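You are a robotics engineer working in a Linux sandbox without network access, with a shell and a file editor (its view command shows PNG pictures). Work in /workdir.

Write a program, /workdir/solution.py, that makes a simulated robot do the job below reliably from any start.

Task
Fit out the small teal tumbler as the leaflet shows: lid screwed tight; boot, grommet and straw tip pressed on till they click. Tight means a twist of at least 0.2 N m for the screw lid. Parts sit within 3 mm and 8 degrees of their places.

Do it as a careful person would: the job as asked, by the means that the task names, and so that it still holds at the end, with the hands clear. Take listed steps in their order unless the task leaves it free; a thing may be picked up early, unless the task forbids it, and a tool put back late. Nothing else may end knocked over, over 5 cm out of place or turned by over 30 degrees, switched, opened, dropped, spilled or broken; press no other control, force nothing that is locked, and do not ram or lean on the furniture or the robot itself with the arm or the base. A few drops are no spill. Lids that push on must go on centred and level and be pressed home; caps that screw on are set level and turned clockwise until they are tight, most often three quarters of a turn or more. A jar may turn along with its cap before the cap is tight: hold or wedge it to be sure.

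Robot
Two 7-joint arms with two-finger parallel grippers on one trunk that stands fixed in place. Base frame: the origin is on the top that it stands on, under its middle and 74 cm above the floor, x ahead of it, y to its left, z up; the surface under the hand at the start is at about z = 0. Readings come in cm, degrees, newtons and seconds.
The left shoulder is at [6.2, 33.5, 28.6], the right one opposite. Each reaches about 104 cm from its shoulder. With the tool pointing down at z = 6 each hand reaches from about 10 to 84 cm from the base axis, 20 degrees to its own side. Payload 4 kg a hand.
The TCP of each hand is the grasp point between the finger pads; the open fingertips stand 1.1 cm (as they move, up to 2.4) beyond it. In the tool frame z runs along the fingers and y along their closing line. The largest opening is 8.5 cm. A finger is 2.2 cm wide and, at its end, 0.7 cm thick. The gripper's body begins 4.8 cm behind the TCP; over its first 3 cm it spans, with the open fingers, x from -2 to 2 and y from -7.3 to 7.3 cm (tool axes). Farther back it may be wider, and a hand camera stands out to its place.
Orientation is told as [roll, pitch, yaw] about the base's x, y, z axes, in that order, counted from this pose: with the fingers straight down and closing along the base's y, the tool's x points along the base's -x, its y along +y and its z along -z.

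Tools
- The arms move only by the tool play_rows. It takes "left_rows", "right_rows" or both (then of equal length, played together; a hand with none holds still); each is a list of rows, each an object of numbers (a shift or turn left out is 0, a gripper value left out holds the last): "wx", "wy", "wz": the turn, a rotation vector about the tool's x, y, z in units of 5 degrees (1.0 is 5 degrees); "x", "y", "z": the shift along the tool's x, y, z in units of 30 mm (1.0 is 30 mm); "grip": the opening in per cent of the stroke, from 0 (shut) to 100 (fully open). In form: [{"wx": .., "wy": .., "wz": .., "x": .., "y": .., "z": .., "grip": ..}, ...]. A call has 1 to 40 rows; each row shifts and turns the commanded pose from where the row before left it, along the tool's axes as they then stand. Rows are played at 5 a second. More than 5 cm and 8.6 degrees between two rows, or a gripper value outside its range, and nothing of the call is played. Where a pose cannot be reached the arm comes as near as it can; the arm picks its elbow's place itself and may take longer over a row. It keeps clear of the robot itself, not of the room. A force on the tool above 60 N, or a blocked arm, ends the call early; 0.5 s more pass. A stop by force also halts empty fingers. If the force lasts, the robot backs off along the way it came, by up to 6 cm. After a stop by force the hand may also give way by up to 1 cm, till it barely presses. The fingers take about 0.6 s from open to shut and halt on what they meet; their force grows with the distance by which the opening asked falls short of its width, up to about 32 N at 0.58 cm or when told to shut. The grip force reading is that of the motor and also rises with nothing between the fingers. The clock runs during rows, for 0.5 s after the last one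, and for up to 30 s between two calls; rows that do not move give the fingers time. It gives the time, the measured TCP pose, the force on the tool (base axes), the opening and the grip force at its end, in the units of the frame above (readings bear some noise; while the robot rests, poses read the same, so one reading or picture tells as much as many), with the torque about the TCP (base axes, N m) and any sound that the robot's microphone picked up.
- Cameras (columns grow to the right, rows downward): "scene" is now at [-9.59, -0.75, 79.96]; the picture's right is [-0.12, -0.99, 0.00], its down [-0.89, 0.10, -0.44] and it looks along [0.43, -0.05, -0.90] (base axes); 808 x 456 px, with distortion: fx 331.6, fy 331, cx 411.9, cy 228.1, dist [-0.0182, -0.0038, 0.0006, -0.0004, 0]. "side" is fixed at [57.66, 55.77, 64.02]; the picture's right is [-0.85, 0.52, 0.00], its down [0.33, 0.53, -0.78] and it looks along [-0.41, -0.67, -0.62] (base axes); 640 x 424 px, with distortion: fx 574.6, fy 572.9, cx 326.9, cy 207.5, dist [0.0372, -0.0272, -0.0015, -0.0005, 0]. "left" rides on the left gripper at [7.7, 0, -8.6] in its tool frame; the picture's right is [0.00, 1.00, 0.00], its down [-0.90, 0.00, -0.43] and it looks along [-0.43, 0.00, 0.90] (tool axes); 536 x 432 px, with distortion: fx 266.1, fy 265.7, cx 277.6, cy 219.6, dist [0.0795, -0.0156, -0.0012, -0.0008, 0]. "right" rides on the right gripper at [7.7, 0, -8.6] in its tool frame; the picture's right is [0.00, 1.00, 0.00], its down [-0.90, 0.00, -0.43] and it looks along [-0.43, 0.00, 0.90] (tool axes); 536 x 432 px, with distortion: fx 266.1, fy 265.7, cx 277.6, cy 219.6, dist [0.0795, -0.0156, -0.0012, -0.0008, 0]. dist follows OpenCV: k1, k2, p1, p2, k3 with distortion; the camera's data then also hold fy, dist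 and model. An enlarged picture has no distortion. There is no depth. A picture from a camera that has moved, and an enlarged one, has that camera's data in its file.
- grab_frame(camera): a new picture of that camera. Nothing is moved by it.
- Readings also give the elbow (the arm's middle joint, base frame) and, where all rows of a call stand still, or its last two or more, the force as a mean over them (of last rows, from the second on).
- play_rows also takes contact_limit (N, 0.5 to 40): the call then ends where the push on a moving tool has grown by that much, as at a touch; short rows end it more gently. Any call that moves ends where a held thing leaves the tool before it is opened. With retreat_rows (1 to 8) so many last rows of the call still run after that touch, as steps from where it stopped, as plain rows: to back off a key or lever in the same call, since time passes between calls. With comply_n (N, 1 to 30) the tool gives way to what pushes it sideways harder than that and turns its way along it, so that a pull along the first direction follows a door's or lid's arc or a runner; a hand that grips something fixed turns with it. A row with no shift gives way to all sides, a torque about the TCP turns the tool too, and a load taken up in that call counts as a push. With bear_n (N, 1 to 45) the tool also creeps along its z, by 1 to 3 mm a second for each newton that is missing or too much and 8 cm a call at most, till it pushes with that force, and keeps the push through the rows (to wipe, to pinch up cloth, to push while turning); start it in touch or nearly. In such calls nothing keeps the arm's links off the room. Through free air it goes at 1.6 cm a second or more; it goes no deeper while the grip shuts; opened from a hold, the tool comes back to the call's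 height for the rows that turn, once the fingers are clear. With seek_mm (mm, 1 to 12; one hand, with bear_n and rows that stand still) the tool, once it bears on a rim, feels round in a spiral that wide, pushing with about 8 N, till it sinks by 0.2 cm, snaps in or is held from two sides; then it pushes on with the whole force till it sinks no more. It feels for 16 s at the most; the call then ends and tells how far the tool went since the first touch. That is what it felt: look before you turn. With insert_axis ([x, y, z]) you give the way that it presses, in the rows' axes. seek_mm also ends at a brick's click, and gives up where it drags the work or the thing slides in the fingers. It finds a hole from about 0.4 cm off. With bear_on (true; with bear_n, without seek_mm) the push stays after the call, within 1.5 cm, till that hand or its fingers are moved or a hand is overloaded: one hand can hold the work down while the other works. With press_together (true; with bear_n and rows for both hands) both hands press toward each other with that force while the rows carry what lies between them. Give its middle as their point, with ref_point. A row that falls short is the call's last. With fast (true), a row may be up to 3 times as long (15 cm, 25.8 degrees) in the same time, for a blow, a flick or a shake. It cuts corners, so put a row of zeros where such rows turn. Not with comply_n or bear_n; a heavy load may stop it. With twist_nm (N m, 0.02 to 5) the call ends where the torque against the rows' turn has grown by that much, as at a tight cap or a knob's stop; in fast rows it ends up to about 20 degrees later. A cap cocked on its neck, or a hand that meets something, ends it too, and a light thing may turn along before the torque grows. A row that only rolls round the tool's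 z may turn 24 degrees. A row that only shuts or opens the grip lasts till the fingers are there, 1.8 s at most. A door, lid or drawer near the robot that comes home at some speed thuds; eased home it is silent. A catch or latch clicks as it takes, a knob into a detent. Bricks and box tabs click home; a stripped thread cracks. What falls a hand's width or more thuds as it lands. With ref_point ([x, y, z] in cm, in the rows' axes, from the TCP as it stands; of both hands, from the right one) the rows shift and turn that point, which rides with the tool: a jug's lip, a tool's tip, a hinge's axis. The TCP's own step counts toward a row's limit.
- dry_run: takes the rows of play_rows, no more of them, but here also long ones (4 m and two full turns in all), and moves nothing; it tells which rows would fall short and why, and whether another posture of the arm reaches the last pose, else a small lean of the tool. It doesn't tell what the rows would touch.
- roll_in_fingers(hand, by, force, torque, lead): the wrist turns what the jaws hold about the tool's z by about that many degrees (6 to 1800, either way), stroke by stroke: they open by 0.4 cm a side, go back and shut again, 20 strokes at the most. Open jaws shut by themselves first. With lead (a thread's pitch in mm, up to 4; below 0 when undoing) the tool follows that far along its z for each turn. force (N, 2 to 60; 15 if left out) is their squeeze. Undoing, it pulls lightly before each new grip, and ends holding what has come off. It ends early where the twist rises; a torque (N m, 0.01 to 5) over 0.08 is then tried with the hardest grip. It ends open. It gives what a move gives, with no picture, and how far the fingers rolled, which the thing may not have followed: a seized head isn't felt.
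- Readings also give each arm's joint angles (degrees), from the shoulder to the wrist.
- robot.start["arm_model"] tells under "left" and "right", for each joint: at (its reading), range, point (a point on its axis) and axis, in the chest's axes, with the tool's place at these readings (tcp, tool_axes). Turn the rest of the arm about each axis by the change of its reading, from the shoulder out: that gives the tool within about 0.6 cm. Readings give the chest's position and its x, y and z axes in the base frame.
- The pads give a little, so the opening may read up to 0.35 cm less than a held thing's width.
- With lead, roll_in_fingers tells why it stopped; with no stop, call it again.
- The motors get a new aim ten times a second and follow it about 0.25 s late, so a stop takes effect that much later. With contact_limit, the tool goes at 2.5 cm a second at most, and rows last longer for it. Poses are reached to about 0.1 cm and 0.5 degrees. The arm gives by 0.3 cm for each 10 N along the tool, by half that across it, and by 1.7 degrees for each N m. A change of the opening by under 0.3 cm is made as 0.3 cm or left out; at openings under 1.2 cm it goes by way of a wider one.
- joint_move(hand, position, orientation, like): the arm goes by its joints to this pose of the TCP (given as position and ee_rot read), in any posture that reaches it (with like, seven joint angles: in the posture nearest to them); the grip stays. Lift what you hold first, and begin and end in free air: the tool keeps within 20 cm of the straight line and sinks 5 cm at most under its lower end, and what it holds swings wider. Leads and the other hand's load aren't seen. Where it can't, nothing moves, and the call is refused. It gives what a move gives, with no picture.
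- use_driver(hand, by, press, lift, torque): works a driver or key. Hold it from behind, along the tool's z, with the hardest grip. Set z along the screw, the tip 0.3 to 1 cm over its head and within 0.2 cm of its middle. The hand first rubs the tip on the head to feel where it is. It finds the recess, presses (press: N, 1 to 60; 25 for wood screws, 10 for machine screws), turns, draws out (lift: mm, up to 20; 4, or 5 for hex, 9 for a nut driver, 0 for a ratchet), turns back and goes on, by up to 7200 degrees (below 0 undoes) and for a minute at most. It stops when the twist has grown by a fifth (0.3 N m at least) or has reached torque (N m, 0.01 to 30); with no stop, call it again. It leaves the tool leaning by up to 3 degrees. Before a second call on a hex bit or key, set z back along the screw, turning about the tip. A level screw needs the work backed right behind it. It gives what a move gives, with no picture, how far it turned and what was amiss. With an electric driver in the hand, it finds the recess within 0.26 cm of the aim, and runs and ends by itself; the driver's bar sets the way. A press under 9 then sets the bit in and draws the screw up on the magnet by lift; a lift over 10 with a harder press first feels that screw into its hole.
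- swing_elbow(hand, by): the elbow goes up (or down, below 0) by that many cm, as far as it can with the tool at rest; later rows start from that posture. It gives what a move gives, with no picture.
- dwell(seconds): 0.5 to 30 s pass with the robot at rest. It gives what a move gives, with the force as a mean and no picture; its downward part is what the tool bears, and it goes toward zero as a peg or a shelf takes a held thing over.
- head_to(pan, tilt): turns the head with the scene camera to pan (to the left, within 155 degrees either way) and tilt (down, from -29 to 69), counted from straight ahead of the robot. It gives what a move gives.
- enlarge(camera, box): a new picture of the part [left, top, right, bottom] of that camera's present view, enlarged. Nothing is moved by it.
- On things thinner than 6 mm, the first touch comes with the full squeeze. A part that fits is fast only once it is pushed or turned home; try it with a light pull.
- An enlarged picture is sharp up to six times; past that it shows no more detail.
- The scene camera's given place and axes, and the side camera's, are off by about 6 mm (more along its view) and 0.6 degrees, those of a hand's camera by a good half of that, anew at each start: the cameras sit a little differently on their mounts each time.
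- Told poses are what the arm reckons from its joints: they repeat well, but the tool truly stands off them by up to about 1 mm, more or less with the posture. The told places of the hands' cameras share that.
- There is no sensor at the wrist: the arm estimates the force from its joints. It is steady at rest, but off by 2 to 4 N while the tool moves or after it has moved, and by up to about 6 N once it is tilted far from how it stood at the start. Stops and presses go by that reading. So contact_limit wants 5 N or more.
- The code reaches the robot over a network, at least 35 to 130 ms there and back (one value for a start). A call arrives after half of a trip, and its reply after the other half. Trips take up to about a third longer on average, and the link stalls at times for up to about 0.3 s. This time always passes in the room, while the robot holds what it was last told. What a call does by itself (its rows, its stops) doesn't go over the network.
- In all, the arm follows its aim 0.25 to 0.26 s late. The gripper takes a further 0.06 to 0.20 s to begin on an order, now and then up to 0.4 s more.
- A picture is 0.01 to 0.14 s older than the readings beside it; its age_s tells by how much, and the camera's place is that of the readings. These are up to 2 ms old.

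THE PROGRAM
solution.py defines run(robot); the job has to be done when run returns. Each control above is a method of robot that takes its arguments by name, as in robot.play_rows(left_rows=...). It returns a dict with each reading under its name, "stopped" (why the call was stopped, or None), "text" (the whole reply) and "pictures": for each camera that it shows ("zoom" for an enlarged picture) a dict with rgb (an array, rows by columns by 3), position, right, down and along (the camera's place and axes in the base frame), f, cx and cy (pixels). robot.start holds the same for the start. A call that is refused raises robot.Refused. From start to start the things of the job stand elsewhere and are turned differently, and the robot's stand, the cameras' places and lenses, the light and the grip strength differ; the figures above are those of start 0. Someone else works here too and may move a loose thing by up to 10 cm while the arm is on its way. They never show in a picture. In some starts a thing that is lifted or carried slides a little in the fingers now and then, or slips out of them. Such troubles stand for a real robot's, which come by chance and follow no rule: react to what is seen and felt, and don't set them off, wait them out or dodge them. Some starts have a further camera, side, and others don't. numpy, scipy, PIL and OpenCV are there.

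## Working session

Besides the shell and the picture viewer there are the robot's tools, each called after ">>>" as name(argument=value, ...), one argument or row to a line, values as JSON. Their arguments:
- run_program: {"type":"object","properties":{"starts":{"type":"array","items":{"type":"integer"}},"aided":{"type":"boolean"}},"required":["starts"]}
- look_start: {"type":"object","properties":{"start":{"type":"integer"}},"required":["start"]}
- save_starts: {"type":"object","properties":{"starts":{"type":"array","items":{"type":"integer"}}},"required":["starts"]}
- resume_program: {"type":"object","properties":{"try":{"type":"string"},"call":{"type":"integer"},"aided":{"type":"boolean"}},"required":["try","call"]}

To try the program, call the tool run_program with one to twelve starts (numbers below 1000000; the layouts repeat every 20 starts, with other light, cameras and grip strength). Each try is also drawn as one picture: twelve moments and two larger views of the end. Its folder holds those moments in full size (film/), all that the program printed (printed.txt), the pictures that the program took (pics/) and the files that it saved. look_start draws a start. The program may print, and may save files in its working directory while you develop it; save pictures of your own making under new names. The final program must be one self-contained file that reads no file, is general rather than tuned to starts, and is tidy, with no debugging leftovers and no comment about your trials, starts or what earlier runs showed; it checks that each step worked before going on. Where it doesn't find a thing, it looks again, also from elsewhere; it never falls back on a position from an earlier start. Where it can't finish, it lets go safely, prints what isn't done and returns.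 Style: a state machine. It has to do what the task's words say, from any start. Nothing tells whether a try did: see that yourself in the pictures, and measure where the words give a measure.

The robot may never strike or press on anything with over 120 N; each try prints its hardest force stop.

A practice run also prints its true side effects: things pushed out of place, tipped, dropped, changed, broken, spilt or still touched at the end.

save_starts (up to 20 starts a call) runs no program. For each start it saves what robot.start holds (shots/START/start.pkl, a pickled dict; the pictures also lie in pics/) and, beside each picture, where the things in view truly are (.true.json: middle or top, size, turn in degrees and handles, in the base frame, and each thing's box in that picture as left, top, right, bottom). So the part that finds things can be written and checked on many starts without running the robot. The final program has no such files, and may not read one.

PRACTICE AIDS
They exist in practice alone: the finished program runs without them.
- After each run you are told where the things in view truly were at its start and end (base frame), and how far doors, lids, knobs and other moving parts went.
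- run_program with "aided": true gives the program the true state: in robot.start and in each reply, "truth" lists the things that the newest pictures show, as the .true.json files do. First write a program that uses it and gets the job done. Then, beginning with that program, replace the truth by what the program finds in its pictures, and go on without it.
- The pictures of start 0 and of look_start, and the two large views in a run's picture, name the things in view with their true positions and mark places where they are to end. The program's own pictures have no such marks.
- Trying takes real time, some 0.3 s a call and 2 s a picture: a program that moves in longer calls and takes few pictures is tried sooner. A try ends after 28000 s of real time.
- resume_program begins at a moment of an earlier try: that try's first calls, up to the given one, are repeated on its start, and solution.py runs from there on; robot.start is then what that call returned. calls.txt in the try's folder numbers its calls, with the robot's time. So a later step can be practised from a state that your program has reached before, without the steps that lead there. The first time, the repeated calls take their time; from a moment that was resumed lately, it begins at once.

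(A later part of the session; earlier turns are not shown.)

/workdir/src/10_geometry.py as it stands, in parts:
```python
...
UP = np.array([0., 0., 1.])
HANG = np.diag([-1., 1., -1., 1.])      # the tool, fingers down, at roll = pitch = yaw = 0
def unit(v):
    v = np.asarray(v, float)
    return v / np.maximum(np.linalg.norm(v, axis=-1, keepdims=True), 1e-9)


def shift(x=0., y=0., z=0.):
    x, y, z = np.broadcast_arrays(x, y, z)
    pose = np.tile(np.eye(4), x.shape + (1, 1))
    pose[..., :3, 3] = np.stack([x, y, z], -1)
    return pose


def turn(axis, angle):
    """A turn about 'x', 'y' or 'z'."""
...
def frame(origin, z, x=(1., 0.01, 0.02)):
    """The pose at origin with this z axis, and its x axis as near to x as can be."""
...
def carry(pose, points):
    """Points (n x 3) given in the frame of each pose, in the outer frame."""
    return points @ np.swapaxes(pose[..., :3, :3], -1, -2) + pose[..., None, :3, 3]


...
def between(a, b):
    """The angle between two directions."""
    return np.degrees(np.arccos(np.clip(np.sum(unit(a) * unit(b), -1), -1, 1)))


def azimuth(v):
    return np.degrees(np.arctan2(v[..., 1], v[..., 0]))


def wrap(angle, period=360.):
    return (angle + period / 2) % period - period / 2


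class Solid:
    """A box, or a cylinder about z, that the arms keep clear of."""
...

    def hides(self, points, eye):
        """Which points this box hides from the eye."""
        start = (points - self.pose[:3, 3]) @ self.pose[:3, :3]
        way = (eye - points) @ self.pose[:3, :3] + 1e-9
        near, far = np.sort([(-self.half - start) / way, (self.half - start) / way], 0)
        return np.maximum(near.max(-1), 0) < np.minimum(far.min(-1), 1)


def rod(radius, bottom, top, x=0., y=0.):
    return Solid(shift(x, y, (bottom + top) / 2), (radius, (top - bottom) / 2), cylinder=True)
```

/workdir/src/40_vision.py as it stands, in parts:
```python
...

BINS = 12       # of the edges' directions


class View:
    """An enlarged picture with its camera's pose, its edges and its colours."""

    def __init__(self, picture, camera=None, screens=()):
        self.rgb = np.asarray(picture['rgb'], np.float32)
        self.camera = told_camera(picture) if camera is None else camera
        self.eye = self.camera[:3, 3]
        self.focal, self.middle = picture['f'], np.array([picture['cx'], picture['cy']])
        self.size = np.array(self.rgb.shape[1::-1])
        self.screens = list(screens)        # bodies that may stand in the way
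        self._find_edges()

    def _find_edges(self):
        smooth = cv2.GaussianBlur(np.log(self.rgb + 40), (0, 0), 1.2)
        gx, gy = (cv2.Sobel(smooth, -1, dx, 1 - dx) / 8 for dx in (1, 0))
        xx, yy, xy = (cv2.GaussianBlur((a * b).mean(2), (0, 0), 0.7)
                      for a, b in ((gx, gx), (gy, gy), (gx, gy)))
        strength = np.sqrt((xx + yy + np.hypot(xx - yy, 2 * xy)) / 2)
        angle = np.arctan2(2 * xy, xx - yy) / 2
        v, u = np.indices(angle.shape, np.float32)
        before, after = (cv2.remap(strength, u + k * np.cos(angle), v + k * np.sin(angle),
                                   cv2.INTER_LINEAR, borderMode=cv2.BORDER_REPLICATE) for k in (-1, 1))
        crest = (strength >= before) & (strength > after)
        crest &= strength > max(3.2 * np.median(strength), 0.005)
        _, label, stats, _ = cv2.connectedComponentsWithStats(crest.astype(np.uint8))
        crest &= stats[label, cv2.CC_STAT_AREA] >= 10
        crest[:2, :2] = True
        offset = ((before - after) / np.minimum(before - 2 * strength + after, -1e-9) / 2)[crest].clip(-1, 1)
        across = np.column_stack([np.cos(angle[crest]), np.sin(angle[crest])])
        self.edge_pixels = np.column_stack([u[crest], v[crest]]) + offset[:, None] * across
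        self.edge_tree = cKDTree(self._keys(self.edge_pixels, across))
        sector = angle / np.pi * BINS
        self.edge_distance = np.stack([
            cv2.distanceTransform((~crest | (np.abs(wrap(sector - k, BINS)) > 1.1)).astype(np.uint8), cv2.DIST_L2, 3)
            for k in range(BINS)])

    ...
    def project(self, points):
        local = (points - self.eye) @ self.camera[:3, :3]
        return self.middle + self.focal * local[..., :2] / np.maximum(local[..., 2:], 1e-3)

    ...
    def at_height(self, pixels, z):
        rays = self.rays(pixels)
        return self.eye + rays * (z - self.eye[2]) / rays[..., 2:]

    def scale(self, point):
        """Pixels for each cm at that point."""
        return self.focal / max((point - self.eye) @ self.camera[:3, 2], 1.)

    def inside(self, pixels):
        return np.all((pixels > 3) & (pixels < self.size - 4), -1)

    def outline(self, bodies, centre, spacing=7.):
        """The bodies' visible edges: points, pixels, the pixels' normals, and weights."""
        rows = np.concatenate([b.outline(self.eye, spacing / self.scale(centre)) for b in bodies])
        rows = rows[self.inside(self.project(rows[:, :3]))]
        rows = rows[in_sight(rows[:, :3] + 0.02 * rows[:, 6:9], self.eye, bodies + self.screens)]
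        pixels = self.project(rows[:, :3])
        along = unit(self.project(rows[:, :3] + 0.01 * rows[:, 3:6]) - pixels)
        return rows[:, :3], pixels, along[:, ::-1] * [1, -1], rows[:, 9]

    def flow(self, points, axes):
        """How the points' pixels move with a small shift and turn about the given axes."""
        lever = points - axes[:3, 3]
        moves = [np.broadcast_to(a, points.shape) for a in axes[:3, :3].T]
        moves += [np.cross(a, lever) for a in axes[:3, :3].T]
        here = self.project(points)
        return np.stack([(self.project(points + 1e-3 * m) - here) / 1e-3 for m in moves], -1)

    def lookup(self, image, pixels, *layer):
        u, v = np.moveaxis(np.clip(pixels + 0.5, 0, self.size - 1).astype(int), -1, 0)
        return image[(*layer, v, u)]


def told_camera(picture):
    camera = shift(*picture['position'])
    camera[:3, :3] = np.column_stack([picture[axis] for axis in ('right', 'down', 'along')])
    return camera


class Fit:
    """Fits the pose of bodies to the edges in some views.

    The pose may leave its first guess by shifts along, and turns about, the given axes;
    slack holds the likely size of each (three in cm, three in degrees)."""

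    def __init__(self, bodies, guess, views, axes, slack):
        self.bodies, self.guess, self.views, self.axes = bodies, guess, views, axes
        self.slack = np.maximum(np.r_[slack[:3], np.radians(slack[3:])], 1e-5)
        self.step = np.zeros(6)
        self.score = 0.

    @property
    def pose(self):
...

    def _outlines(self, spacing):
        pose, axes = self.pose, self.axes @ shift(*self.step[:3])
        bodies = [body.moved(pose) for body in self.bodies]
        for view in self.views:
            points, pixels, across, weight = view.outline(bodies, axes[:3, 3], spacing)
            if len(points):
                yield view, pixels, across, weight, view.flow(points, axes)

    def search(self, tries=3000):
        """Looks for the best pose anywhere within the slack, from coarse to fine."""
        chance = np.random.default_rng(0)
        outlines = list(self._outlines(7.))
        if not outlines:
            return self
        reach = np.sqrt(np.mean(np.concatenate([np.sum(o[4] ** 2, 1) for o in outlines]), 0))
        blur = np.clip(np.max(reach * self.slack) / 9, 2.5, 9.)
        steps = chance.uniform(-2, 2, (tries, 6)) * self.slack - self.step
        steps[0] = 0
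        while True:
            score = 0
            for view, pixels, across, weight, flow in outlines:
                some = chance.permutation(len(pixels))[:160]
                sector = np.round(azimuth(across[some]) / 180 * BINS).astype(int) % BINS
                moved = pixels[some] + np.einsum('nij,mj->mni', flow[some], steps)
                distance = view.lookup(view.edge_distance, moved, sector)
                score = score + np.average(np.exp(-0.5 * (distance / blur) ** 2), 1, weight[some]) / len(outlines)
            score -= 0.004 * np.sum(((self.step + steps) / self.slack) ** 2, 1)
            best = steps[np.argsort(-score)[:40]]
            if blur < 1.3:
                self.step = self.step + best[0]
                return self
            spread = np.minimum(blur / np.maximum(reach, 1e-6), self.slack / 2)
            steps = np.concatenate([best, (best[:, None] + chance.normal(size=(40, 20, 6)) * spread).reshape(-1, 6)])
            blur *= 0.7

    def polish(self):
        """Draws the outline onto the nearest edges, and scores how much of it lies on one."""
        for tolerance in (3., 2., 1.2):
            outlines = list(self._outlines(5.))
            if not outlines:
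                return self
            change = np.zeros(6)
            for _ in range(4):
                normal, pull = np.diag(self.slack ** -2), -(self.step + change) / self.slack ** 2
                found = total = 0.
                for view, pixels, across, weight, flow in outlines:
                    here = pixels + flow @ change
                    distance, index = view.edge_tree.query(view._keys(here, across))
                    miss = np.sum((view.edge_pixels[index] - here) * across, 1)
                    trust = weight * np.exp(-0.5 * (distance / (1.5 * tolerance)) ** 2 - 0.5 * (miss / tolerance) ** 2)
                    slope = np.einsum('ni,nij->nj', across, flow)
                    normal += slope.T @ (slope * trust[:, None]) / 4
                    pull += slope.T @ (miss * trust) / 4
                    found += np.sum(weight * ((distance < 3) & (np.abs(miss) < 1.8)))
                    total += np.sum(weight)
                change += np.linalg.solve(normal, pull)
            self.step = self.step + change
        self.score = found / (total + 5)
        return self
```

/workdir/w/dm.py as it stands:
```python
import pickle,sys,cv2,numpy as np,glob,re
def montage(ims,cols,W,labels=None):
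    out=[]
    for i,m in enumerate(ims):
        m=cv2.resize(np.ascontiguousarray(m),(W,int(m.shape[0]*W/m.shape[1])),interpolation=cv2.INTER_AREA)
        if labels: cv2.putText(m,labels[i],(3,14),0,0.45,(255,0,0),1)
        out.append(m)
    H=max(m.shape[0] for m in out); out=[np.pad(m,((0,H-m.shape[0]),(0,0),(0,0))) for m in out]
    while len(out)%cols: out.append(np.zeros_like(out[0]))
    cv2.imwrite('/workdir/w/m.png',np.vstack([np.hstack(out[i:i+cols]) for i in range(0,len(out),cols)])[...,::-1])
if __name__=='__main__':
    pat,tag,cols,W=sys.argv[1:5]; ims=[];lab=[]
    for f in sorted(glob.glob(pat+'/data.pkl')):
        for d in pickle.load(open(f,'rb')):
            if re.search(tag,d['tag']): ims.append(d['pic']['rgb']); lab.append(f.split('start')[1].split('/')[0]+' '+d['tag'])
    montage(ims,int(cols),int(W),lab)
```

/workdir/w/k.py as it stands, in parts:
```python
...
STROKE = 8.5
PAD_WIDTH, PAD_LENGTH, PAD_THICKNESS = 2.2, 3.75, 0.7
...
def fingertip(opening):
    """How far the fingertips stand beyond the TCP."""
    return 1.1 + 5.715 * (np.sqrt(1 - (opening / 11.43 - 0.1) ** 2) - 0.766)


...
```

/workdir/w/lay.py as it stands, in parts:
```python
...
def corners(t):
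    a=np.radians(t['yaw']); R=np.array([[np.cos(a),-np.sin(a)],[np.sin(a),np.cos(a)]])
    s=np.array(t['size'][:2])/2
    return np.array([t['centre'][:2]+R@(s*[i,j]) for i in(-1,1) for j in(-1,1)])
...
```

```bash
cd /workdir; python3 - <<'E'
import re
s=open('src/10_geometry.py').read()
a=s.index('    def hides(self, points, eye):'); b=s.index('def rod(')
s=s[:a].rstrip()+'\n\n\n'+s[b:]
open('src/10_geometry.py','w').write(s)
E
cat > src/30_shapes.py <<'E'
# --------------------------------------------------------------------------- shapes as a camera sees them
# A body gives its outline from an eye as rows of: point (3), tangent (3), outward normal (3),
# weight. It also tells which points it hides from that eye.

def spin(section, angles):
    """Vectors (r, z) of a section, turned about z."""
    return np.column_stack([section[:, 0] * np.cos(angles), section[:, 0] * np.sin(angles), section[:, 1]])


def share_out(counts):
    """For so many samples on each piece: every sample's piece, and its place (0 to 1) along it."""
    piece = np.repeat(np.arange(len(counts)), counts)
    return piece, (np.arange(len(piece)) % counts[piece] + 0.5) / counts[piece]


class Body:
    pose = np.eye(4)

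    def moved(self, pose):
        body = copy.copy(self)
        body.pose = pose @ self.pose
        return body

    def local(self, points):
        return (points - self.pose[:3, 3]) @ self.pose[:3, :3]

    def rows(self, points, tangents, normals, weights):
        turned = self.pose[:3, :3].T
        return np.column_stack([carry(self.pose, points), tangents @ turned, normals @ turned, weights])

    def hides(self, points, eye):
        return np.zeros(len(points), bool)


class Wires(Body):
    """Lines on a body that hides nothing; each is a list of corners."""

    def __init__(self, lines):
        self.starts = np.concatenate([line[:-1] for line in lines], dtype=float)
        self.ways = np.concatenate([np.diff(line, axis=0) for line in lines], dtype=float)

    def sample(self, spacing):
        k, along = share_out((np.linalg.norm(self.ways, axis=1) / spacing).astype(int) + 1)
        return k, self.starts[k] + along[:, None] * self.ways[k], unit(self.ways[k])

    def outline(self, eye, spacing):
        k, points, tangents = self.sample(spacing)
        return self.rows(points, tangents, 0 * points, np.ones(len(k)))


class Block(Wires):
    """A box about the origin."""

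    def __init__(self, *half_size):
        self.half = np.array(half_size)
        axes = np.eye(3)
        self.faces = np.array([(a * axes[k - 1], b * axes[k - 2])
                               for k in range(3) for a in (-1, 1) for b in (-1, 1)])
        super().__init__([[(f + g + end * np.cross(f, g)) * self.half for end in (-1, 1)] for f, g in self.faces])

    def outline(self, eye, spacing):
        k, points, tangents = self.sample(spacing)
        facing = np.einsum('nij,nj->ni', self.faces[k], self.local(eye) - points) > 0
        weights = np.where(facing.all(1), 0.5, 1.)
        return self.rows(points, tangents, unit(self.faces[k].sum(1)), weights)[facing.any(1)]

    def skin(self, spacing):
        """Points spread over the top, a hair above it."""
        x, y = np.meshgrid(*(np.arange(spacing / 2 - half, half, spacing) for half in self.half[:2]))
        return carry(self.pose, np.column_stack([x.ravel(), y.ravel(), np.full(x.size, self.half[2] + 0.02)]))

    def hides(self, points, eye):
        start = self.local(points)
        way = self.local(eye) - start + 1e-9
        near, far = np.sort([(-self.half - start) / way, (self.half - start) / way], 0)
        return np.maximum(near.max(-1), 0) < np.minimum(far.min(-1), 1)


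class Lathe(Body):
    """A body of revolution about z, from the corners (r, z) of its section, anticlockwise."""

    def __init__(self, *corners):
        self.corners = np.array(corners, float)
        self.sides = np.roll(self.corners, -1, 0) - self.corners
        self.lengths = np.linalg.norm(self.sides, axis=1)
        self.normals = unit(self.sides[:, ::-1] * [1, -1])
        self.bends = between(np.roll(self.normals, 1, 0), self.normals)

    def outline(self, eye, spacing):
        eye = self.local(eye)
        return np.concatenate([self._rims(eye, spacing), self._flanks(eye, spacing)])

    def _rims(self, eye, spacing):
        radii = self.corners[:, 0]
        counts = np.clip(2 * np.pi * radii / spacing, 12, 120) * (radii > 0) * (self.bends > 25)
        k, angles = share_out(counts.astype(int))
        angles = 2 * np.pi * angles
        sight = np.column_stack([eye[0] * np.cos(angles) + eye[1] * np.sin(angles), eye[2] + 0 * angles])
        before, after = (np.sum((sight - self.corners[k]) * self.normals[side], 1) > 0 for side in (k - 1, k))
        weights = np.where(before != after, 1., np.minimum(0.6, self.bends[k] / 130))
        tangents = np.column_stack([-np.sin(angles), np.cos(angles), 0 * angles])
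        normals = spin(unit(self.normals[k - 1] + self.normals[k]), angles)
        return self.rows(spin(self.corners[k], angles), tangents, normals, weights)[before | after]

    def _flanks(self, eye, spacing):
        (r, z), (out, up) = self.corners.T, self.normals.T
        cosine = (r - up / np.maximum(out, 0.3) * (eye[2] - z)) / max(np.hypot(*eye[:2]), 1e-6)
        counts = (self.lengths / spacing + 0.5) * (out > 0.3) * (np.abs(cosine) < 1)
        k, along = (np.tile(values, 2) for values in share_out(counts.astype(int)))
        angles = np.arctan2(eye[1], eye[0]) + np.repeat([-1, 1], len(k) // 2) * np.arccos(cosine[k])
        return self.rows(spin(self.corners[k] + along[:, None] * self.sides[k], angles),
                         spin(unit(self.sides[k]), angles), spin(self.normals[k], angles), np.ones(len(k)))

    def skin(self, spacing):
        """Points spread evenly over the surface, a hair above it."""
        k, along = share_out((self.lengths / spacing + 0.8).astype(int))
        rings = self.corners[k] + along[:, None] * self.sides[k] + 0.02 * self.normals[k]
        k, angles = share_out((2 * np.pi * np.abs(rings[:, 0]) / spacing).astype(int))
        return carry(self.pose, spin(rings[k], 2 * np.pi * angles))

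    def hides(self, points, eye):
        start = self.local(points)[:, None]
        way = self.local(eye) - start
        rise = np.where(np.abs(self.sides[:, 1]) < 1e-3, 1e-3, self.sides[:, 1])
        height = (start[..., 2] - self.corners[:, 1]) / rise
        climb = way[..., 2] / rise
        radius, growth = self.corners[:, 0] + height * self.sides[:, 0], climb * self.sides[:, 0]
        a = np.sum(way[..., :2] ** 2, -1) - growth ** 2
        b = np.sum(way[..., :2] * start[..., :2], -1) - radius * growth
        square = b * b - a * (np.sum(start[..., :2] ** 2, -1) - radius ** 2)
        hidden = np.zeros(len(points), bool)
        for sign in (-1, 1):
            t = (sign * np.sqrt(np.abs(square)) - b) / np.where(a == 0, 1e-9, a)
            share = height + t * climb
            hidden |= np.any((square > 0) & (t > 0) & (t < 1) & (share >= 0) & (share <= 1), 1)
        return hidden


def drum(radius, bottom, top):
    return Lathe((0, bottom), (radius, bottom), (radius, top), (0, top))


def tube(radius, *corners):
    return [drum(radius, 0, np.linalg.norm(b - a)).moved(frame(a, b - a))
            for a, b in zip(np.array(corners), np.array(corners[1:]))]


def moved(bodies, pose):
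    return [body.moved(pose) for body in bodies]


def in_sight(points, eye, bodies):
    seen = np.ones(len(points), bool)
    for body in bodies:
        seen[seen] = ~body.hides(points[seen], eye)
    return seen


def pad_edges(opening):
    """The edges of the finger pads that the hand's own camera sees, in the tool frame."""
    half, end, radius = 1.09, fingertip(opening), 0.47
    arc = np.radians([0, 25, 50, 70, 90])
    nose = list(zip(half - radius + radius * np.cos(arc), end - radius + radius * np.sin(arc)))
    root = end - PAD_LENGTH
    face = [(half, root)] + nose + [(-x, z) for x, z in nose[::-1]] + [(-half, root)]
    lines = []
    for side in (-1, 1):
        inner, seam, outer = side * (opening / 2 + np.array([0.01, 0.17, 0.67]))
        lines += [[(x, inner, z) for x, z in face],
                  [(half, seam, root), (half, seam, end - radius)],
                  [(half, outer, root), (half, outer, end - radius)],
                  [(half, seam, root), (half, outer, root)],
                  [(nose[1][0], y, nose[1][1]) for y in (inner, outer)]]
    return Wires(lines)


def finger_blocks(opening):
    """Boxes that hide about as much as the fingers do, in the tool frame."""
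    links = ((0.33, 1.87, (1.1, 0.33, 1.87)), (0.95, 2.8, (0.8, 0.35, 2.2)), (1.6, 6.5, (1.9, 1.5, 2.7)))
    return [Block(*half).moved(shift(0, side * (opening / 2 + out), fingertip(opening) - back))
            for side in (-1, 1) for out, back, half in links]


E
cat > src/00_head.py <<'E'
"""Fits out the teal tumbler as its leaflet shows."""
import copy
import warnings

import cv2
import numpy as np
from numpy.linalg import inv, norm
from scipy.spatial import cKDTree
from scipy.spatial.transform import Rotation

E
sed -i 's/np\.linalg\.norm/norm/g' src/[1-5]*.py
python3 - <<'E'
s=open('/workdir/src/40_vision.py').read()
a=s.index('BINS = 12'); b=s.index('    def _find_edges')
s=s[:a]+'''BINS = 12       # of the edges' directions
HUES = {'purple': (55., 0.06), 'teal': (148., 0.15), 'pink': (0., 0.12),        # hue, least saturation
        'yellow': (-80., 0.15), 'wood': (-58., 0.08)}


def tints(rgb):
    """The chroma (as complex numbers) and the brightness of a picture, on a log scale."""
    r, g, b = np.moveaxis(np.log(cv2.GaussianBlur(np.asarray(rgb, np.float32), (0, 0), 1.) + 12), -1, 0)
    return (r - g) / 1.414 + 1j * (2 * b - r - g) / 2.449, (r + g + b) / 3


def colour_cast(rgb):
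    """The chroma of grey in a picture that shows mostly the table."""
    chroma, light = tints(rgb)
    chroma = chroma[light > np.percentile(light, 40)]
    return np.median(chroma.real) + 1j * np.median(chroma.imag)


def told_camera(picture):
    camera = shift(*picture['position'])
    camera[:3, :3] = np.column_stack([picture[axis] for axis in ('right', 'down', 'along')])
    return camera


class View:
    """An enlarged picture with its camera's pose, its edges and its colours."""

    def __init__(self, picture, camera, cast=0., screens=()):
        self.rgb = np.asarray(picture['rgb'], np.float32)
        self.camera, self.eye = camera, camera[:3, 3]
        self.focal, self.middle = picture['f'], np.array([picture['cx'], picture['cy']])
        self.size = np.array(self.rgb.shape[1::-1])
        self.screens = list(screens)        # bodies that stand in the way
        chroma, light = tints(self.rgb)
        self.chroma, self.light = chroma - cast, light - np.percentile(light, 80)
        self._find_edges()

'''+s[b:]
a=s.index('    def outline(self, bodies'); b=s.index('    def flow(')
s=s[:a]+'''    def likeness(self, colour):
        """How much each pixel looks like that colour, from 0 to 1."""
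        if colour == 'dark':
            return np.clip(-self.light / 0.3, 0, 1)
        if colour == 'white':
            return np.clip(self.light / 0.3 + 2.4, 0, 1) * np.clip(3 - np.abs(self.chroma) / 0.06, 0, 1)
        hue, least = HUES[colour]
        chroma = self.chroma * np.exp(-1j * np.radians(hue))
        return np.clip((chroma.real - 1.4 * np.abs(chroma.imag)) / least, 0, 1)

    def outline(self, bodies, spacing):
        """The edges that the bodies turn to the camera: points, pixels, the pixels' normals, weights."""
        rows = np.concatenate([body.outline(self.eye, spacing) for body in bodies])
        rows = rows[in_sight(rows[:, :3] + 0.02 * rows[:, 6:9], self.eye, bodies)]
        pixels = self.project(rows[:, :3])
        along = unit(self.project(rows[:, :3] + 0.01 * rows[:, 3:6]) - pixels)
        return rows[:, :3], pixels, along[:, ::-1] * [1, -1], rows[:, 9]

    def shows(self, points, screens):
        seen = self.inside(self.project(points))
        seen[seen] = in_sight(points[seen] + 0.05 * unit(self.eye - points[seen]), self.eye, self.screens + screens)
        return seen

    def edge_gap(self, pixels, across):
        """How far the pixels lie from the nearest edge with that normal."""
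        return self.lookup(self.edge_distance, pixels, np.round(azimuth(across) / 180 * BINS).astype(int) % BINS)

'''+s[b:]
a=s.index('def told_camera',s.index('def lookup')); b=s.index('class Fit')
s=s[:a]+s[b:]
s=s.replace('''    def __init__(self, bodies, guess, views, axes, slack):
        self.bodies, self.guess, self.views, self.axes = bodies, guess, views, axes
''','''    def __init__(self, bodies, guess, views, axes, slack, screens=()):
        self.bodies, self.guess, self.views, self.axes = bodies, guess, views, axes
        self.screens = list(screens)
''').replace('''        self.score = 0.

''','''        self.score = 0.         # the share of the visible outline that lies on edges
        self.shown = 0.         # the share of the outline that is visible

''',1)
a=s.index('    def _outlines'); b=s.index('    def search')
s=s[:a]+'''    def bodies_in(self, view):
        return moved(self.bodies, self.pose)

    def _outlines(self, spacing):
        axes = self.axes @ shift(*self.step[:3])
        outlines, self.shown = [], 0.
        for view in self.views:
            points, *rest = view.outline(self.bodies_in(view), spacing / view.scale(axes[:3, 3]))
            seen = view.shows(points, self.screens)
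            if seen.any():
                outlines.append((view, *(values[seen] for values in rest), view.flow(points[seen], axes)))
                self.shown = max(self.shown, seen.mean())
        return outlines

'''+s[b:]
s=s.replace('list(self._outlines(7.))','self._outlines(7.)').replace('list(self._outlines(5.))','self._outlines(5.)')
s=s.replace('''                sector = np.round(azimuth(across[some]) / 180 * BINS).astype(int) % BINS
                moved = pixels[some] + np.einsum('nij,mj->mni', flow[some], steps)
                distance = view.lookup(view.edge_distance, moved, sector)
''','''                distance = view.edge_gap(pixels[some] + np.tensordot(steps, flow[some], (1, 2)), across[some])
''')
open('/workdir/src/40_vision.py','w').write(s)
E
sed -n 1,200p src/40_vision.py | sed -n '55,75p;150,200p'
```

```text
        offset = ((before - after) / np.minimum(before - 2 * strength + after, -1e-9) / 2)[crest].clip(-1, 1)
        across = np.column_stack([np.cos(angle[crest]), np.sin(angle[crest])])
        self.edge_pixels = np.column_stack([u[crest], v[crest]]) + offset[:, None] * across
        self.edge_tree = cKDTree(self._keys(self.edge_pixels, across))
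        sector = angle / np.pi * BINS
        self.edge_distance = np.stack([
            cv2.distanceTransform((~crest | (np.abs(wrap(sector - k, BINS)) > 1.1)).astype(np.uint8), cv2.DIST_L2, 3)
            for k in range(BINS)])

    @staticmethod
    def _keys(pixels, across):
        double = 2 * np.arctan2(across[:, 1], across[:, 0])
        return np.column_stack([pixels, 4 * np.cos(double), 4 * np.sin(double)])

    def project(self, points):
        local = (points - self.eye) @ self.camera[:3, :3]
        return self.middle + self.focal * local[..., :2] / np.maximum(local[..., 2:], 1e-3)

    def rays(self, pixels):
        slopes = (np.asarray(pixels, float) - self.middle) / self.focal
        return np.concatenate([slopes, np.ones_like(slopes[..., :1])], -1) @ self.camera[:3, :3].T
        axes = self.axes @ shift(*self.step[:3])
        outlines, self.shown = [], 0.
        for view in self.views:
            points, *rest = view.outline(self.bodies_in(view), spacing / view.scale(axes[:3, 3]))
            seen = view.shows(points, self.screens)
            if seen.any():
                outlines.append((view, *(values[seen] for values in rest), view.flow(points[seen], axes)))
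                self.shown = max(self.shown, seen.mean())
        return outlines

    def search(self, tries=3000):
        """Looks for the best pose anywhere within the slack, from coarse to fine."""
        chance = np.random.default_rng(0)
        outlines = self._outlines(7.)
        if not outlines:
            return self
        reach = np.sqrt(np.mean(np.concatenate([np.sum(o[4] ** 2, 1) for o in outlines]), 0))
        blur = np.clip(np.max(reach * self.slack) / 9, 2.5, 9.)
        steps = chance.uniform(-2, 2, (tries, 6)) * self.slack - self.step
        steps[0] = 0
        while True:
            score = 0
            for view, pixels, across, weight, flow in outlines:
                some = chance.permutation(len(pixels))[:160]
                distance = view.edge_gap(pixels[some] + np.tensordot(steps, flow[some], (1, 2)), across[some])
                score = score + np.average(np.exp(-0.5 * (distance / blur) ** 2), 1, weight[some]) / len(outlines)
            score -= 0.004 * np.sum(((self.step + steps) / self.slack) ** 2, 1)
            best = steps[np.argsort(-score)[:40]]
            if blur < 1.3:
                self.step = self.step + best[0]
                return self
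            spread = np.minimum(blur / np.maximum(reach, 1e-6), self.slack / 2)
            steps = np.concatenate([best, (best[:, None] + chance.normal(size=(40, 20, 6)) * spread).reshape(-1, 6)])
            blur *= 0.7

    def polish(self):
        """Draws the outline onto the nearest edges, and scores how much of it lies on one."""
        for tolerance in (3., 2., 1.2):
            outlines = self._outlines(5.)
            if not outlines:
                return self
            change = np.zeros(6)
            for _ in range(4):
                normal, pull = np.diag(self.slack ** -2), -(self.step + change) / self.slack ** 2
                found = total = 0.
                for view, pixels, across, weight, flow in outlines:
                    here = pixels + flow @ change
                    distance, index = view.edge_tree.query(view._keys(here, across))
                    miss = np.sum((view.edge_pixels[index] - here) * across, 1)
                    trust = weight * np.exp(-0.5 * (distance / (1.5 * tolerance)) ** 2 - 0.5 * (miss / tolerance) ** 2)
                    slope = np.einsum('ni,nij->nj', across, flow)
```

```bash
cd /workdir; cat > src/42_things.py <<'E'
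# --------------------------------------------------------------------------- the things of the job

BOARD_TOP = 1.8


class Thing:
    """Something to look for, in a frame whose z points up when it stands as it should.

    colour is that of the first body. rests lists the ways it may lie, as (tilt, roll). It looks the
    same after a turn of period degrees about z; None means that it is round."""

    def __init__(self, name, colour, bodies, solids, rests=((0, 0),), period=None, stand=None):
        self.name, self.colour, self.bodies, self.shell = name, colour, bodies, solids
        self.rests, self.period = rests, period
        self.stand = stand              # its height when it sits in its holder on a board
        self.hull = np.concatenate([body.outline(eye, 0.3)[:, :3] for body in bodies for eye in 99 * np.eye(3)])
        self.centre = (self.hull.min(0) + self.hull.max(0)) / 2
        self.radius = norm(self.hull - self.centre, axis=1).max()
        self.skin = bodies[0].skin(self.radius / 12 if colour == 'dark' else min(self.radius / 6, 0.4))
        self.pose = None

    def middle(self, pose=None):
        return carry(self.pose if pose is None else pose, self.centre[None])[0]

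    def heights(self, pose):
        return carry(pose, self.hull)[:, 2]

    def solids(self):
        return moved(self.shell, self.pose)

    def figure(self):
        return moved(self.bodies, self.pose)

    def attitudes(self, rests, step=14.):
        """Its orientations in those rests, turned every way about the vertical."""
        for tilt, roll in rests:
            sweep = 360 * abs(np.sin(np.radians(tilt))) if self.period is None else 360
            span = self.period if self.period and tilt % 180 == 0 else 360
            for heading in np.linspace(0, span, max(1, round(sweep * span / 360 / step)), endpoint=False):
                yield turn('z', heading) @ turn('y', tilt) @ turn('z', roll)


class Grasp:
    """Ways to take a part across its axis.

    The fingertips go reach cm past the axis point at the given height. The tool comes down the axis,
    or leans by one of the tilts about its closing line. A grasp that has fits can put the part in its place."""

    def __init__(self, width, height, reach, tilts, fits=(), spins=range(0, 360, 15), aside=0., margin=1.6, cost=0.):
        self.width, self.opening = width, min(width + margin, STROKE)
        spin_angle, tilt = (a.ravel() for a in np.meshgrid(spins, sorted({s * t for t in tilts for s in (1, -1)})))
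        self.tools = (turn('z', spin_angle) @ shift(0, aside, height) @ turn('y', tilt) @ HANG
                      @ shift(z=reach - fingertip(width)))
        self.fits = np.isin(np.abs(tilt), fits)
        self.costs = cost + self.fits * (tilt / 25) ** 2


class Part(Thing):
    """A thing that goes onto the tumbler, with its origin at the height seat."""

    def __init__(self, *description, seat, grasps, click=None, reversible=False, **more):
        super().__init__(*description, **more)
        self.seat, self.grasps = seat, grasps
        self.click = click              # for a push fit: the radius at which to press on its top
        self.reversible = reversible    # may it go on either way up?
        self.top = self.hull[:, 2].max()
        self.fitted = False
        self.balls = np.concatenate([cover(solid) for solid in self.shell])


def cover(solid):
    """Balls that roughly fill a cylinder."""
    radius, half = solid.half
    size = min(radius, half)
    ring = spin(np.tile([radius - size, 0.], (10, 1)), np.arange(10) * np.pi / 5)[:10 if radius > half else 1]
    levels = np.linspace(size - half, half - size, int((half - size) / size * 1.5) + 1 + (half > size))
    centres = carry(solid.pose, np.concatenate([ring + level * UP for level in levels]))
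    return np.column_stack([centres, np.full(len(centres), size)])


def lying(*tilts):
    return [(tilt, 0) for tilt in tilts]


def make_parts():
    """The parts in the leaflet's order."""
    across_ring = (-30, -15, 0, 15, 30, 150, 165, 180, 195, 210)
    across_petals = range(0, 360, 60)
    petal = Lathe((0, .09), (.47, .09), (.62, .24), (.62, .86), (.47, 1.01), (0, 1.01))
    petals = [petal.moved(turn('z', angle) @ shift(1.32)) for angle in across_petals]
    return [
        Part('boot', 'purple',
             [Lathe((0, 0), (3.15, 0), (3.27, .12), (3.27, 2.55), (3.07, 2.55), (2.95, 2.43), (2.95, .4), (0, .4))],
             [rod(3.25, 0, 2.6)], rests=lying(0, 180, 25, 90), seat=0.,
             grasps=[Grasp(6.4, 1.5, .6, (0, 20, 180), fits=(0, 20)), Grasp(6.4, 1.3, .6, (90,), cost=1)]),
        Part('tumbler', 'teal',
             [Lathe((0, 0), (2.7, 0), (2.9, .2), (2.9, 10.6), (0, 10.6)),
              Lathe((2.25, 10.6), (2.56, 10.6), (2.56, 12.58), (2.44, 12.7), (2.25, 12.7))],
             [rod(2.88, 0, 10.7), rod(2.58, 10.7, 12.7)], rests=lying(90, 0, 180), seat=.4, click=2.4,
             grasps=[Grasp(5.15, 11.7, .8, (0,), fits=(0,), margin=2.2), Grasp(5.7, 1.2, .8, (180,), margin=2.)]
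             + [Grasp(5.7, height, reach, (70, 90, 110), cost=abs(height - 6) / 2 + (1 - reach))
                for height in (3, 4.5, 6, 7.5) for reach in (1., .5)]),
        Part('handle', 'purple',
             [Lathe((2.74, 0), (3.12, 0), (3.12, .68), (2.64, .68), (2.64, .1))]
             + tube(.39, (3.1, 0, .34), (4.8, 0, .34), (5.47, 0, -.3), (5.47, 0, -4.15), (4.69, 0, -5.75)),
             [rod(3.12, 0, .65), rod(.4, -5.9, .7, 5.4), rod(.7, -.05, .7, 4.1)],
             rests=[(0, 0), (180, 0), (-37, 0), (90, 60), (90, -60)], period=360, stand=8.6, seat=11.1,
             grasps=[Grasp(6.2, .33, .65, (0, 20, 40, 160, 180), fits=(0, 20), spins=across_ring, margin=1.5),
                     Grasp(6.2, .33, .15, (180,), spins=across_ring, cost=1),
                     Grasp(6.2, .33, .5, (60, 90, 120), spins=range(0, 360, 15), cost=2)]),
        Part('seal', 'white',
             [Lathe((1.79, 0), (2., 0), (2.15, .15), (2.15, .62), (2.59, .62), (2.59, .85), (1.79, .85))],
             [rod(2.58, 0, .85)], rests=lying(0, 180, 25, 155), stand=2.52, seat=12.5,
             grasps=[Grasp(1.1, .6, .22, (0, 15, 30), fits=(0, 15), aside=2., margin=1.4),
                     Grasp(1.1, .45, .25, (150, 165, 180), aside=2., margin=1.4)]),
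        Part('lid', 'purple',
             [Lathe((2.62, 0), (2.98, 0), (2.98, 1.78), (2.86, 1.9), (.81, 1.9), (.71, 1.8), (.71, 1.5), (2.62, 1.5))],
             [rod(2.95, 0, 1.9)], rests=lying(0, 30, 180, 150, 90), seat=11.9,
             grasps=[Grasp(5.85, 1.1, .5, (0, 15, 30, 60, 90, 120, 150, 180), fits=(0, 15, 30)),
                     Grasp(5.85, 1.3, .2, (0, 15, 30), fits=(0, 15, 30), cost=1)]),
        Part('grommet', 'white',
             [Lathe((.43, 0), (.54, 0), (.64, .1), (.64, .61), (1.1, .61), (1.1, 1.43), (1., 1.53), (.63, 1.53),
                    (.43, 1.33))],
             [rod(1.08, .6, 1.53), rod(.63, 0, .6)], rests=lying(0, 51, 180, 90, 130), stand=1.2, seat=13.2, click=.85,
             grasps=[Grasp(2.1, 1.1, .3, (0, 15), fits=(0, 15), margin=1.4),
                     Grasp(2.1, 1.1, .1, (0, 15, 30), fits=(0, 15, 30), margin=1.2, cost=.7),
                     Grasp(1.25, .3, .25, (150, 165, 180), margin=1.4),
                     Grasp(2.1, 1., .25, (60, 90, 120), margin=1.2, cost=1)]),
        Part('straw', 'pink',
             [Lathe((.29, 0), (.33, 0), (.4, .07), (.4, 17.73), (.33, 17.8), (.29, 17.8))],
             [rod(.4, 0, 17.8)], rests=lying(0, 90, 75), stand=.2, seat=1.2, reversible=True,
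             grasps=[Grasp(.8, 16.3, .9, (0,), fits=(0,), margin=1.8)]
             + [Grasp(.8, height, .25, (70, 90, 110), cost=abs(height - 11) / 6) for height in (2, 5, 8, 11, 13)]),
        Part('daisy', 'white',
             petals + [Lathe((.57, 0), (.84, 0), (.9, .06), (.9, 1.04), (.84, 1.1), (.57, 1.1), (.45, .98), (.45, .12))],
             [rod(1.85, 0, 1.1)], rests=[(0, 0), (30, 0), (30, 30), (90, 30)], period=60, stand=2.6, seat=14.7,
             reversible=True,
             grasps=[Grasp(3.5, .55, .6, (0, 20), fits=(0, 20), spins=across_petals),
                     Grasp(3.5, .55, .35, (0, 20, 45, 90), fits=(0, 20), spins=across_petals, cost=.7)]),
        Part('tip', 'yellow',
             [Lathe((.42, 0), (.65, 0), (.65, 1.), (.52, 2.62), (.27, 2.62), (.27, 1.), (.42, 1.))],
             [rod(.65, 0, 2.62)], rests=lying(0, 90, 180), stand=2.6, seat=18., click=0.,
             grasps=[Grasp(1.27, 1.3, .5, (0, 20), fits=(0, 20)),
                     Grasp(1.2, 1.8, .25, (0,), fits=(0,), cost=1),
                     Grasp(1.3, .1, .45, (90,)), Grasp(1.3, .5, .3, (120, 135, 160, 180))]),
    ]


def make_fixtures():
    """The things that stay where they are: two boards, the handle's post and the leaflet."""
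    boards = [Thing('board', 'dark', [Block(width / 2, 11., BOARD_TOP / 2).moved(shift(z=BOARD_TOP / 2))],
                    [Solid(shift(z=BOARD_TOP / 2), (width / 2, 11., BOARD_TOP / 2))], period=180)
              for width in (19., 18.)]
    post = Thing('post', 'wood', [drum(2.9, 0, 6.8), drum(2.3, 6.8, 7.3)], [rod(2.9, 0, 7.3)])
    sheet = turn('y', 32.) @ shift(z=15.5)
    leaflet = Thing('leaflet', 'white', [Block(15.5, 21., .1).moved(sheet @ turn('y', -90))],
                    [Solid(sheet @ shift(5.), (5., 21., 15.5))], period=360)
    return boards, post, leaflet


E
cat > src/44_find.py <<'E'
# --------------------------------------------------------------------------- finding

def slide(view, thing, poses, allowed):
    """Slides the thing's outline, in each of the poses, over the view.

    allowed(points, pose) tells where its middle may be. Yields scores with the best poses."""
    likeness = view.likeness(thing.colour)
    size = thing.radius * view.scale(view.at_height(view.size / 2, BOARD_TOP))
    blur = np.clip(0.06 * size, 1.5, 7.)
    stride = int(blur + 0.5)
    likely = (cv2.blur(likeness, (int(1.6 * size),) * 2) > 0.02) & (view.edge_distance.min(0) < 0.8 * size)
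    pixels = stride * np.argwhere(likely[::stride, ::stride])[:, ::-1]
    cells = (pixels // (0.15 * view.focal)) @ [1, 1000]
    for pose in poses:
        centre = thing.middle(pose)
        spots = view.at_height(pixels, centre[2])
        free = allowed(spots, pose)
        for cell in np.unique(cells[free]):
            here = spots[free & (cells == cell)]
            middle = here.mean(0)
            placed = shift(*middle - centre) @ pose
            bodies = moved(thing.bodies, placed)
            offsets = (view.project(here) - view.project(middle))[:, None]
            _, outline, across, weight = view.outline(bodies, thing.radius / 5)
            skin = carry(placed, thing.skin[::len(thing.skin) // 60 + 1])
            skin = view.project(skin[in_sight(skin, view.eye, bodies)])
            some = slice(None, None, len(outline) // 50 + 1)
            fit = np.maximum(0, 1 - view.edge_gap(outline[some] + offsets, across[some]) / (3 * blur))
            score = np.average(fit * view.inside(outline[some] + offsets), 1, weight[some])
            score *= 0.4 + 0.6 * view.lookup(likeness, skin + offsets).sum(1) / max(len(skin), 1)
            best = np.argmax(score)
            yield score[best], shift(*here[best] - centre) @ pose


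def colouring(view, thing, pose, screens):
    """The share of the thing's visible surface that has its colour."""
    skin = carry(pose, thing.skin)
    skin = skin[view.shows(skin, moved(thing.bodies, pose) + screens)]
    return view.lookup(view.likeness(thing.colour), view.project(skin)).sum() / max(len(skin), 1)


def refit(thing, pose, views, slack, screens=(), tries=1000):
    """Fits a thing near the pose; slack is in the base's axes. The fit's merit tells how well it matches."""
    axes = shift(*thing.middle(pose))
    fit = Fit(thing.bodies, pose, views, axes, slack, screens).search(tries).polish()
    tint = np.mean([colouring(view, thing, fit.pose, fit.screens) for view in views])
    fit.merit = fit.score * (0.5 + 0.5 * tint) * min(1., fit.shown / 0.6)
    return fit


def find(thing, views, poses, allowed, slack, screens=(), count=4):
    """The best few fits of a thing in the views, best first."""
    guesses = [(score, pose, view) for view in views for score, pose in slide(view, thing, poses, allowed)]
    kept = []
    for _, pose, view in sorted(guesses, key=lambda guess: -guess[0]):
        if len(kept) < count and not any(alike(thing, pose, other) for other, _ in kept):
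            kept.append((pose, view))
    fits = [refit(thing, pose, [view], slack, screens) for pose, view in kept]
    return sorted(fits, key=lambda fit: -fit.merit)


def alike(thing, a, b):
    close = norm(thing.middle(a) - thing.middle(b)) < max(1.5, thing.radius / 2)
    turned = thing.period and abs(wrap(azimuth((inv(a) @ b)[:3, 0]), thing.period)) > 35
    return close and between(a[:3, 2], b[:3, 2]) < 22 and not turned


E
cat > w/vt.py <<'E'
import sys,glob,pickle,json,time,re
sys.path.insert(0,'/workdir/w')
from dm import montage
for f in sorted(glob.glob('/workdir/src/[0-4]*.py')): exec(compile(open(f).read(),f,'exec'))
np.set_printoptions(precision=2,suppress=True,linewidth=200)
def load(pat):
    out=[]
    for f in sorted(glob.glob('/workdir/runs/'+pat+'/data.pkl')):
        for d in pickle.load(open(f,'rb')): d['run']=f.split('/')[-2]; out.append(d)
    return out
def loadpic(path):
    j=json.load(open(path+'.json')); j['rgb']=cv2.imread(path+'.png')[...,::-1].copy(); return j
def draw(view,groups,edges=False,up=1,gain=1,screens=[]):
    im=np.clip(view.rgb*gain,0,255).astype(np.uint8); im=cv2.resize(im,None,fx=up,fy=up,interpolation=cv2.INTER_CUBIC)
    px=lambda p: np.clip(np.round((p+.5)*up-.5).astype(int),0,np.array(im.shape[1::-1])-1)
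    if edges:
        e=px(view.edge_pixels); im[e[:,1],e[:,0]]=(0,255,255)
    for bodies in groups:
        P,p,_,w=view.outline(bodies,4/view.scale(bodies[0].pose[:3,3])); s=view.shows(P,screens)
        for q,ww in zip(px(p[s]),w[s]): cv2.circle(im,tuple(int(x) for x in q),1,(255,0,0) if ww>.9 else (255,160,0),-1)
    return im
NAME=dict(boot='silicone boot',tumbler='small teal tumbler',handle='ring handle',seal='seal ring',lid='screw lid',grommet='straw grommet',straw='drinking straw',daisy='daisy topper',tip='straw tip')
E
cat > w/t8.py <<'E'
from vt import *
D=load('017*'); ims=[]
for d in D[::3][:int(sys.argv[1])]:
    p=dict(d['pic']); x0,y0,x1,y1=128,0,696,320; k=808/(x1-x0)
    p['rgb']=cv2.resize(p['rgb'][y0:y1,x0:x1],None,fx=k,fy=k,interpolation=cv2.INTER_CUBIC); p['f']*=k; p['cx']=(p['cx']-x0+.5)*k-.5; p['cy']=(p['cy']-y0+.5)*k-.5
    v=View(p,told_camera(p),colour_cast(p['rgb'])); boards,post,leaflet=make_fixtures(); T=d['truth']; t=time.time()
    F=find(boards[0],[v],list(boards[0].attitudes([(0,0)],8)),lambda P,_:(P[:,0]>12)&(P[:,0]<55)&(abs(P[:,1])<50),[1,1,.4,.4,.4,5],count=6)
    print(d['run'],round(time.time()-t,1),[(f.pose[:2,3].round(1).tolist(),round(wrap(azimuth(f.pose[:3,0])+90,180)-90),round(f.merit,2)) for f in F],[(T[n]['centre'][:2],T[n]['yaw']) for n in T if 'board' in n]); t=time.time()
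    G=find(leaflet,[v],[turn('z',a) for a in range(-30,31,6)],lambda P,_:(P[:,0]>35)&(P[:,0]<80)&(abs(P[:,1])<45),[1,1,.4,.4,1,4],count=3)
    print('   ',round(time.time()-t,1),[(f.pose[:2,3].round(1).tolist(),round(azimuth(f.pose[:3,0])),round(f.merit,2)) for f in G],[(T[n]['centre'][:2],T[n]['yaw']+90) for n in T if 'leaflet' in n])
    ims.append(draw(v,[moved(boards[0].bodies,f.pose) for f in F[:2]]+[moved(leaflet.bodies,G[0].pose)]))
montage(ims[:4],2,808)
E
cd w; python3 t8.py 4 | sed 's/np.float64//g'
```

```text
017_start21 0.8 [([29.8, 27.4], -94, (0.74)), ([25.5, -11.7], -106, (0.72)), ([24.4, -9.8], -16, (0.46)), ([54.4, 24.3], -83, (0.35)), ([35.8, 26.8], -12, (0.31)), ([52.9, 25.6], -174, (0.31))] [([26.2, -12.5], -106.0), ([30.5, 27.1], -94.0)]
    0.3 [([43.1, 3.9], -3, (0.85)), ([43.6, 19.5], -2, (0.37)), ([34.2, -9.1], 35, (0.1))] [([54.2, 3.2], -2.0)]
017_start22 0.8 [([32.7, 11.0], -99, (0.76)), ([33.9, -30.9], -87, (0.58)), ([31.5, 12.6], -9, (0.45)), ([32.4, -29.5], -177, (0.42)), ([34.2, 48.4], -91, (0.25)), ([25.7, 49.7], -73, (0.2))] [([34.2, -30.2], -87.0), ([32.9, 12.0], -98.0)]
    0.3 [([48.0, -12.1], 0, (0.72)), ([30.7, -13.5], 0, (0.34)), ([30.9, -1.3], 0, (0.31))] [([59.0, -11.0], 0.0)]
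017_start25 0.8 [([30.4, 17.3], -89, (0.85)), ([29.7, -21.2], -99, (0.67)), ([32.3, 18.8], -178, (0.45)), ([28.3, -22.4], -8, (0.38)), ([52.3, 28.6], -78, (0.36)), ([29.1, 22.9], -71, (0.24))] [([28.8, 17.2], -89.0), ([28.2, -20.8], -98.0)]
    0.3 [([45.1, -3.9], 4, (0.8)), ([44.0, 13.0], 5, (0.39)), ([29.3, -32.6], -1, (0.28))] [([53.7, -3.3], 5.0)]
017_start26 1.0 [([28.1, 14.6], -80, (0.81)), ([28.3, -25.9], -89, (0.68)), ([27.0, 13.0], -170, (0.48)), ([26.9, -28.4], -179, (0.36)), ([33.1, -26.3], -89, (0.31)), ([53.2, 47.7], -58, (0.15))] [([28.4, 15.2], -80.0), ([28.6, -25.6], -89.0)]
    0.2 [([41.8, -11.2], 0, (0.69)), ([27.3, 14.5], -2, (0.29)), ([29.6, -16.4], 20, (0.17))] [([52.8, -10.6], 0.0)]
```

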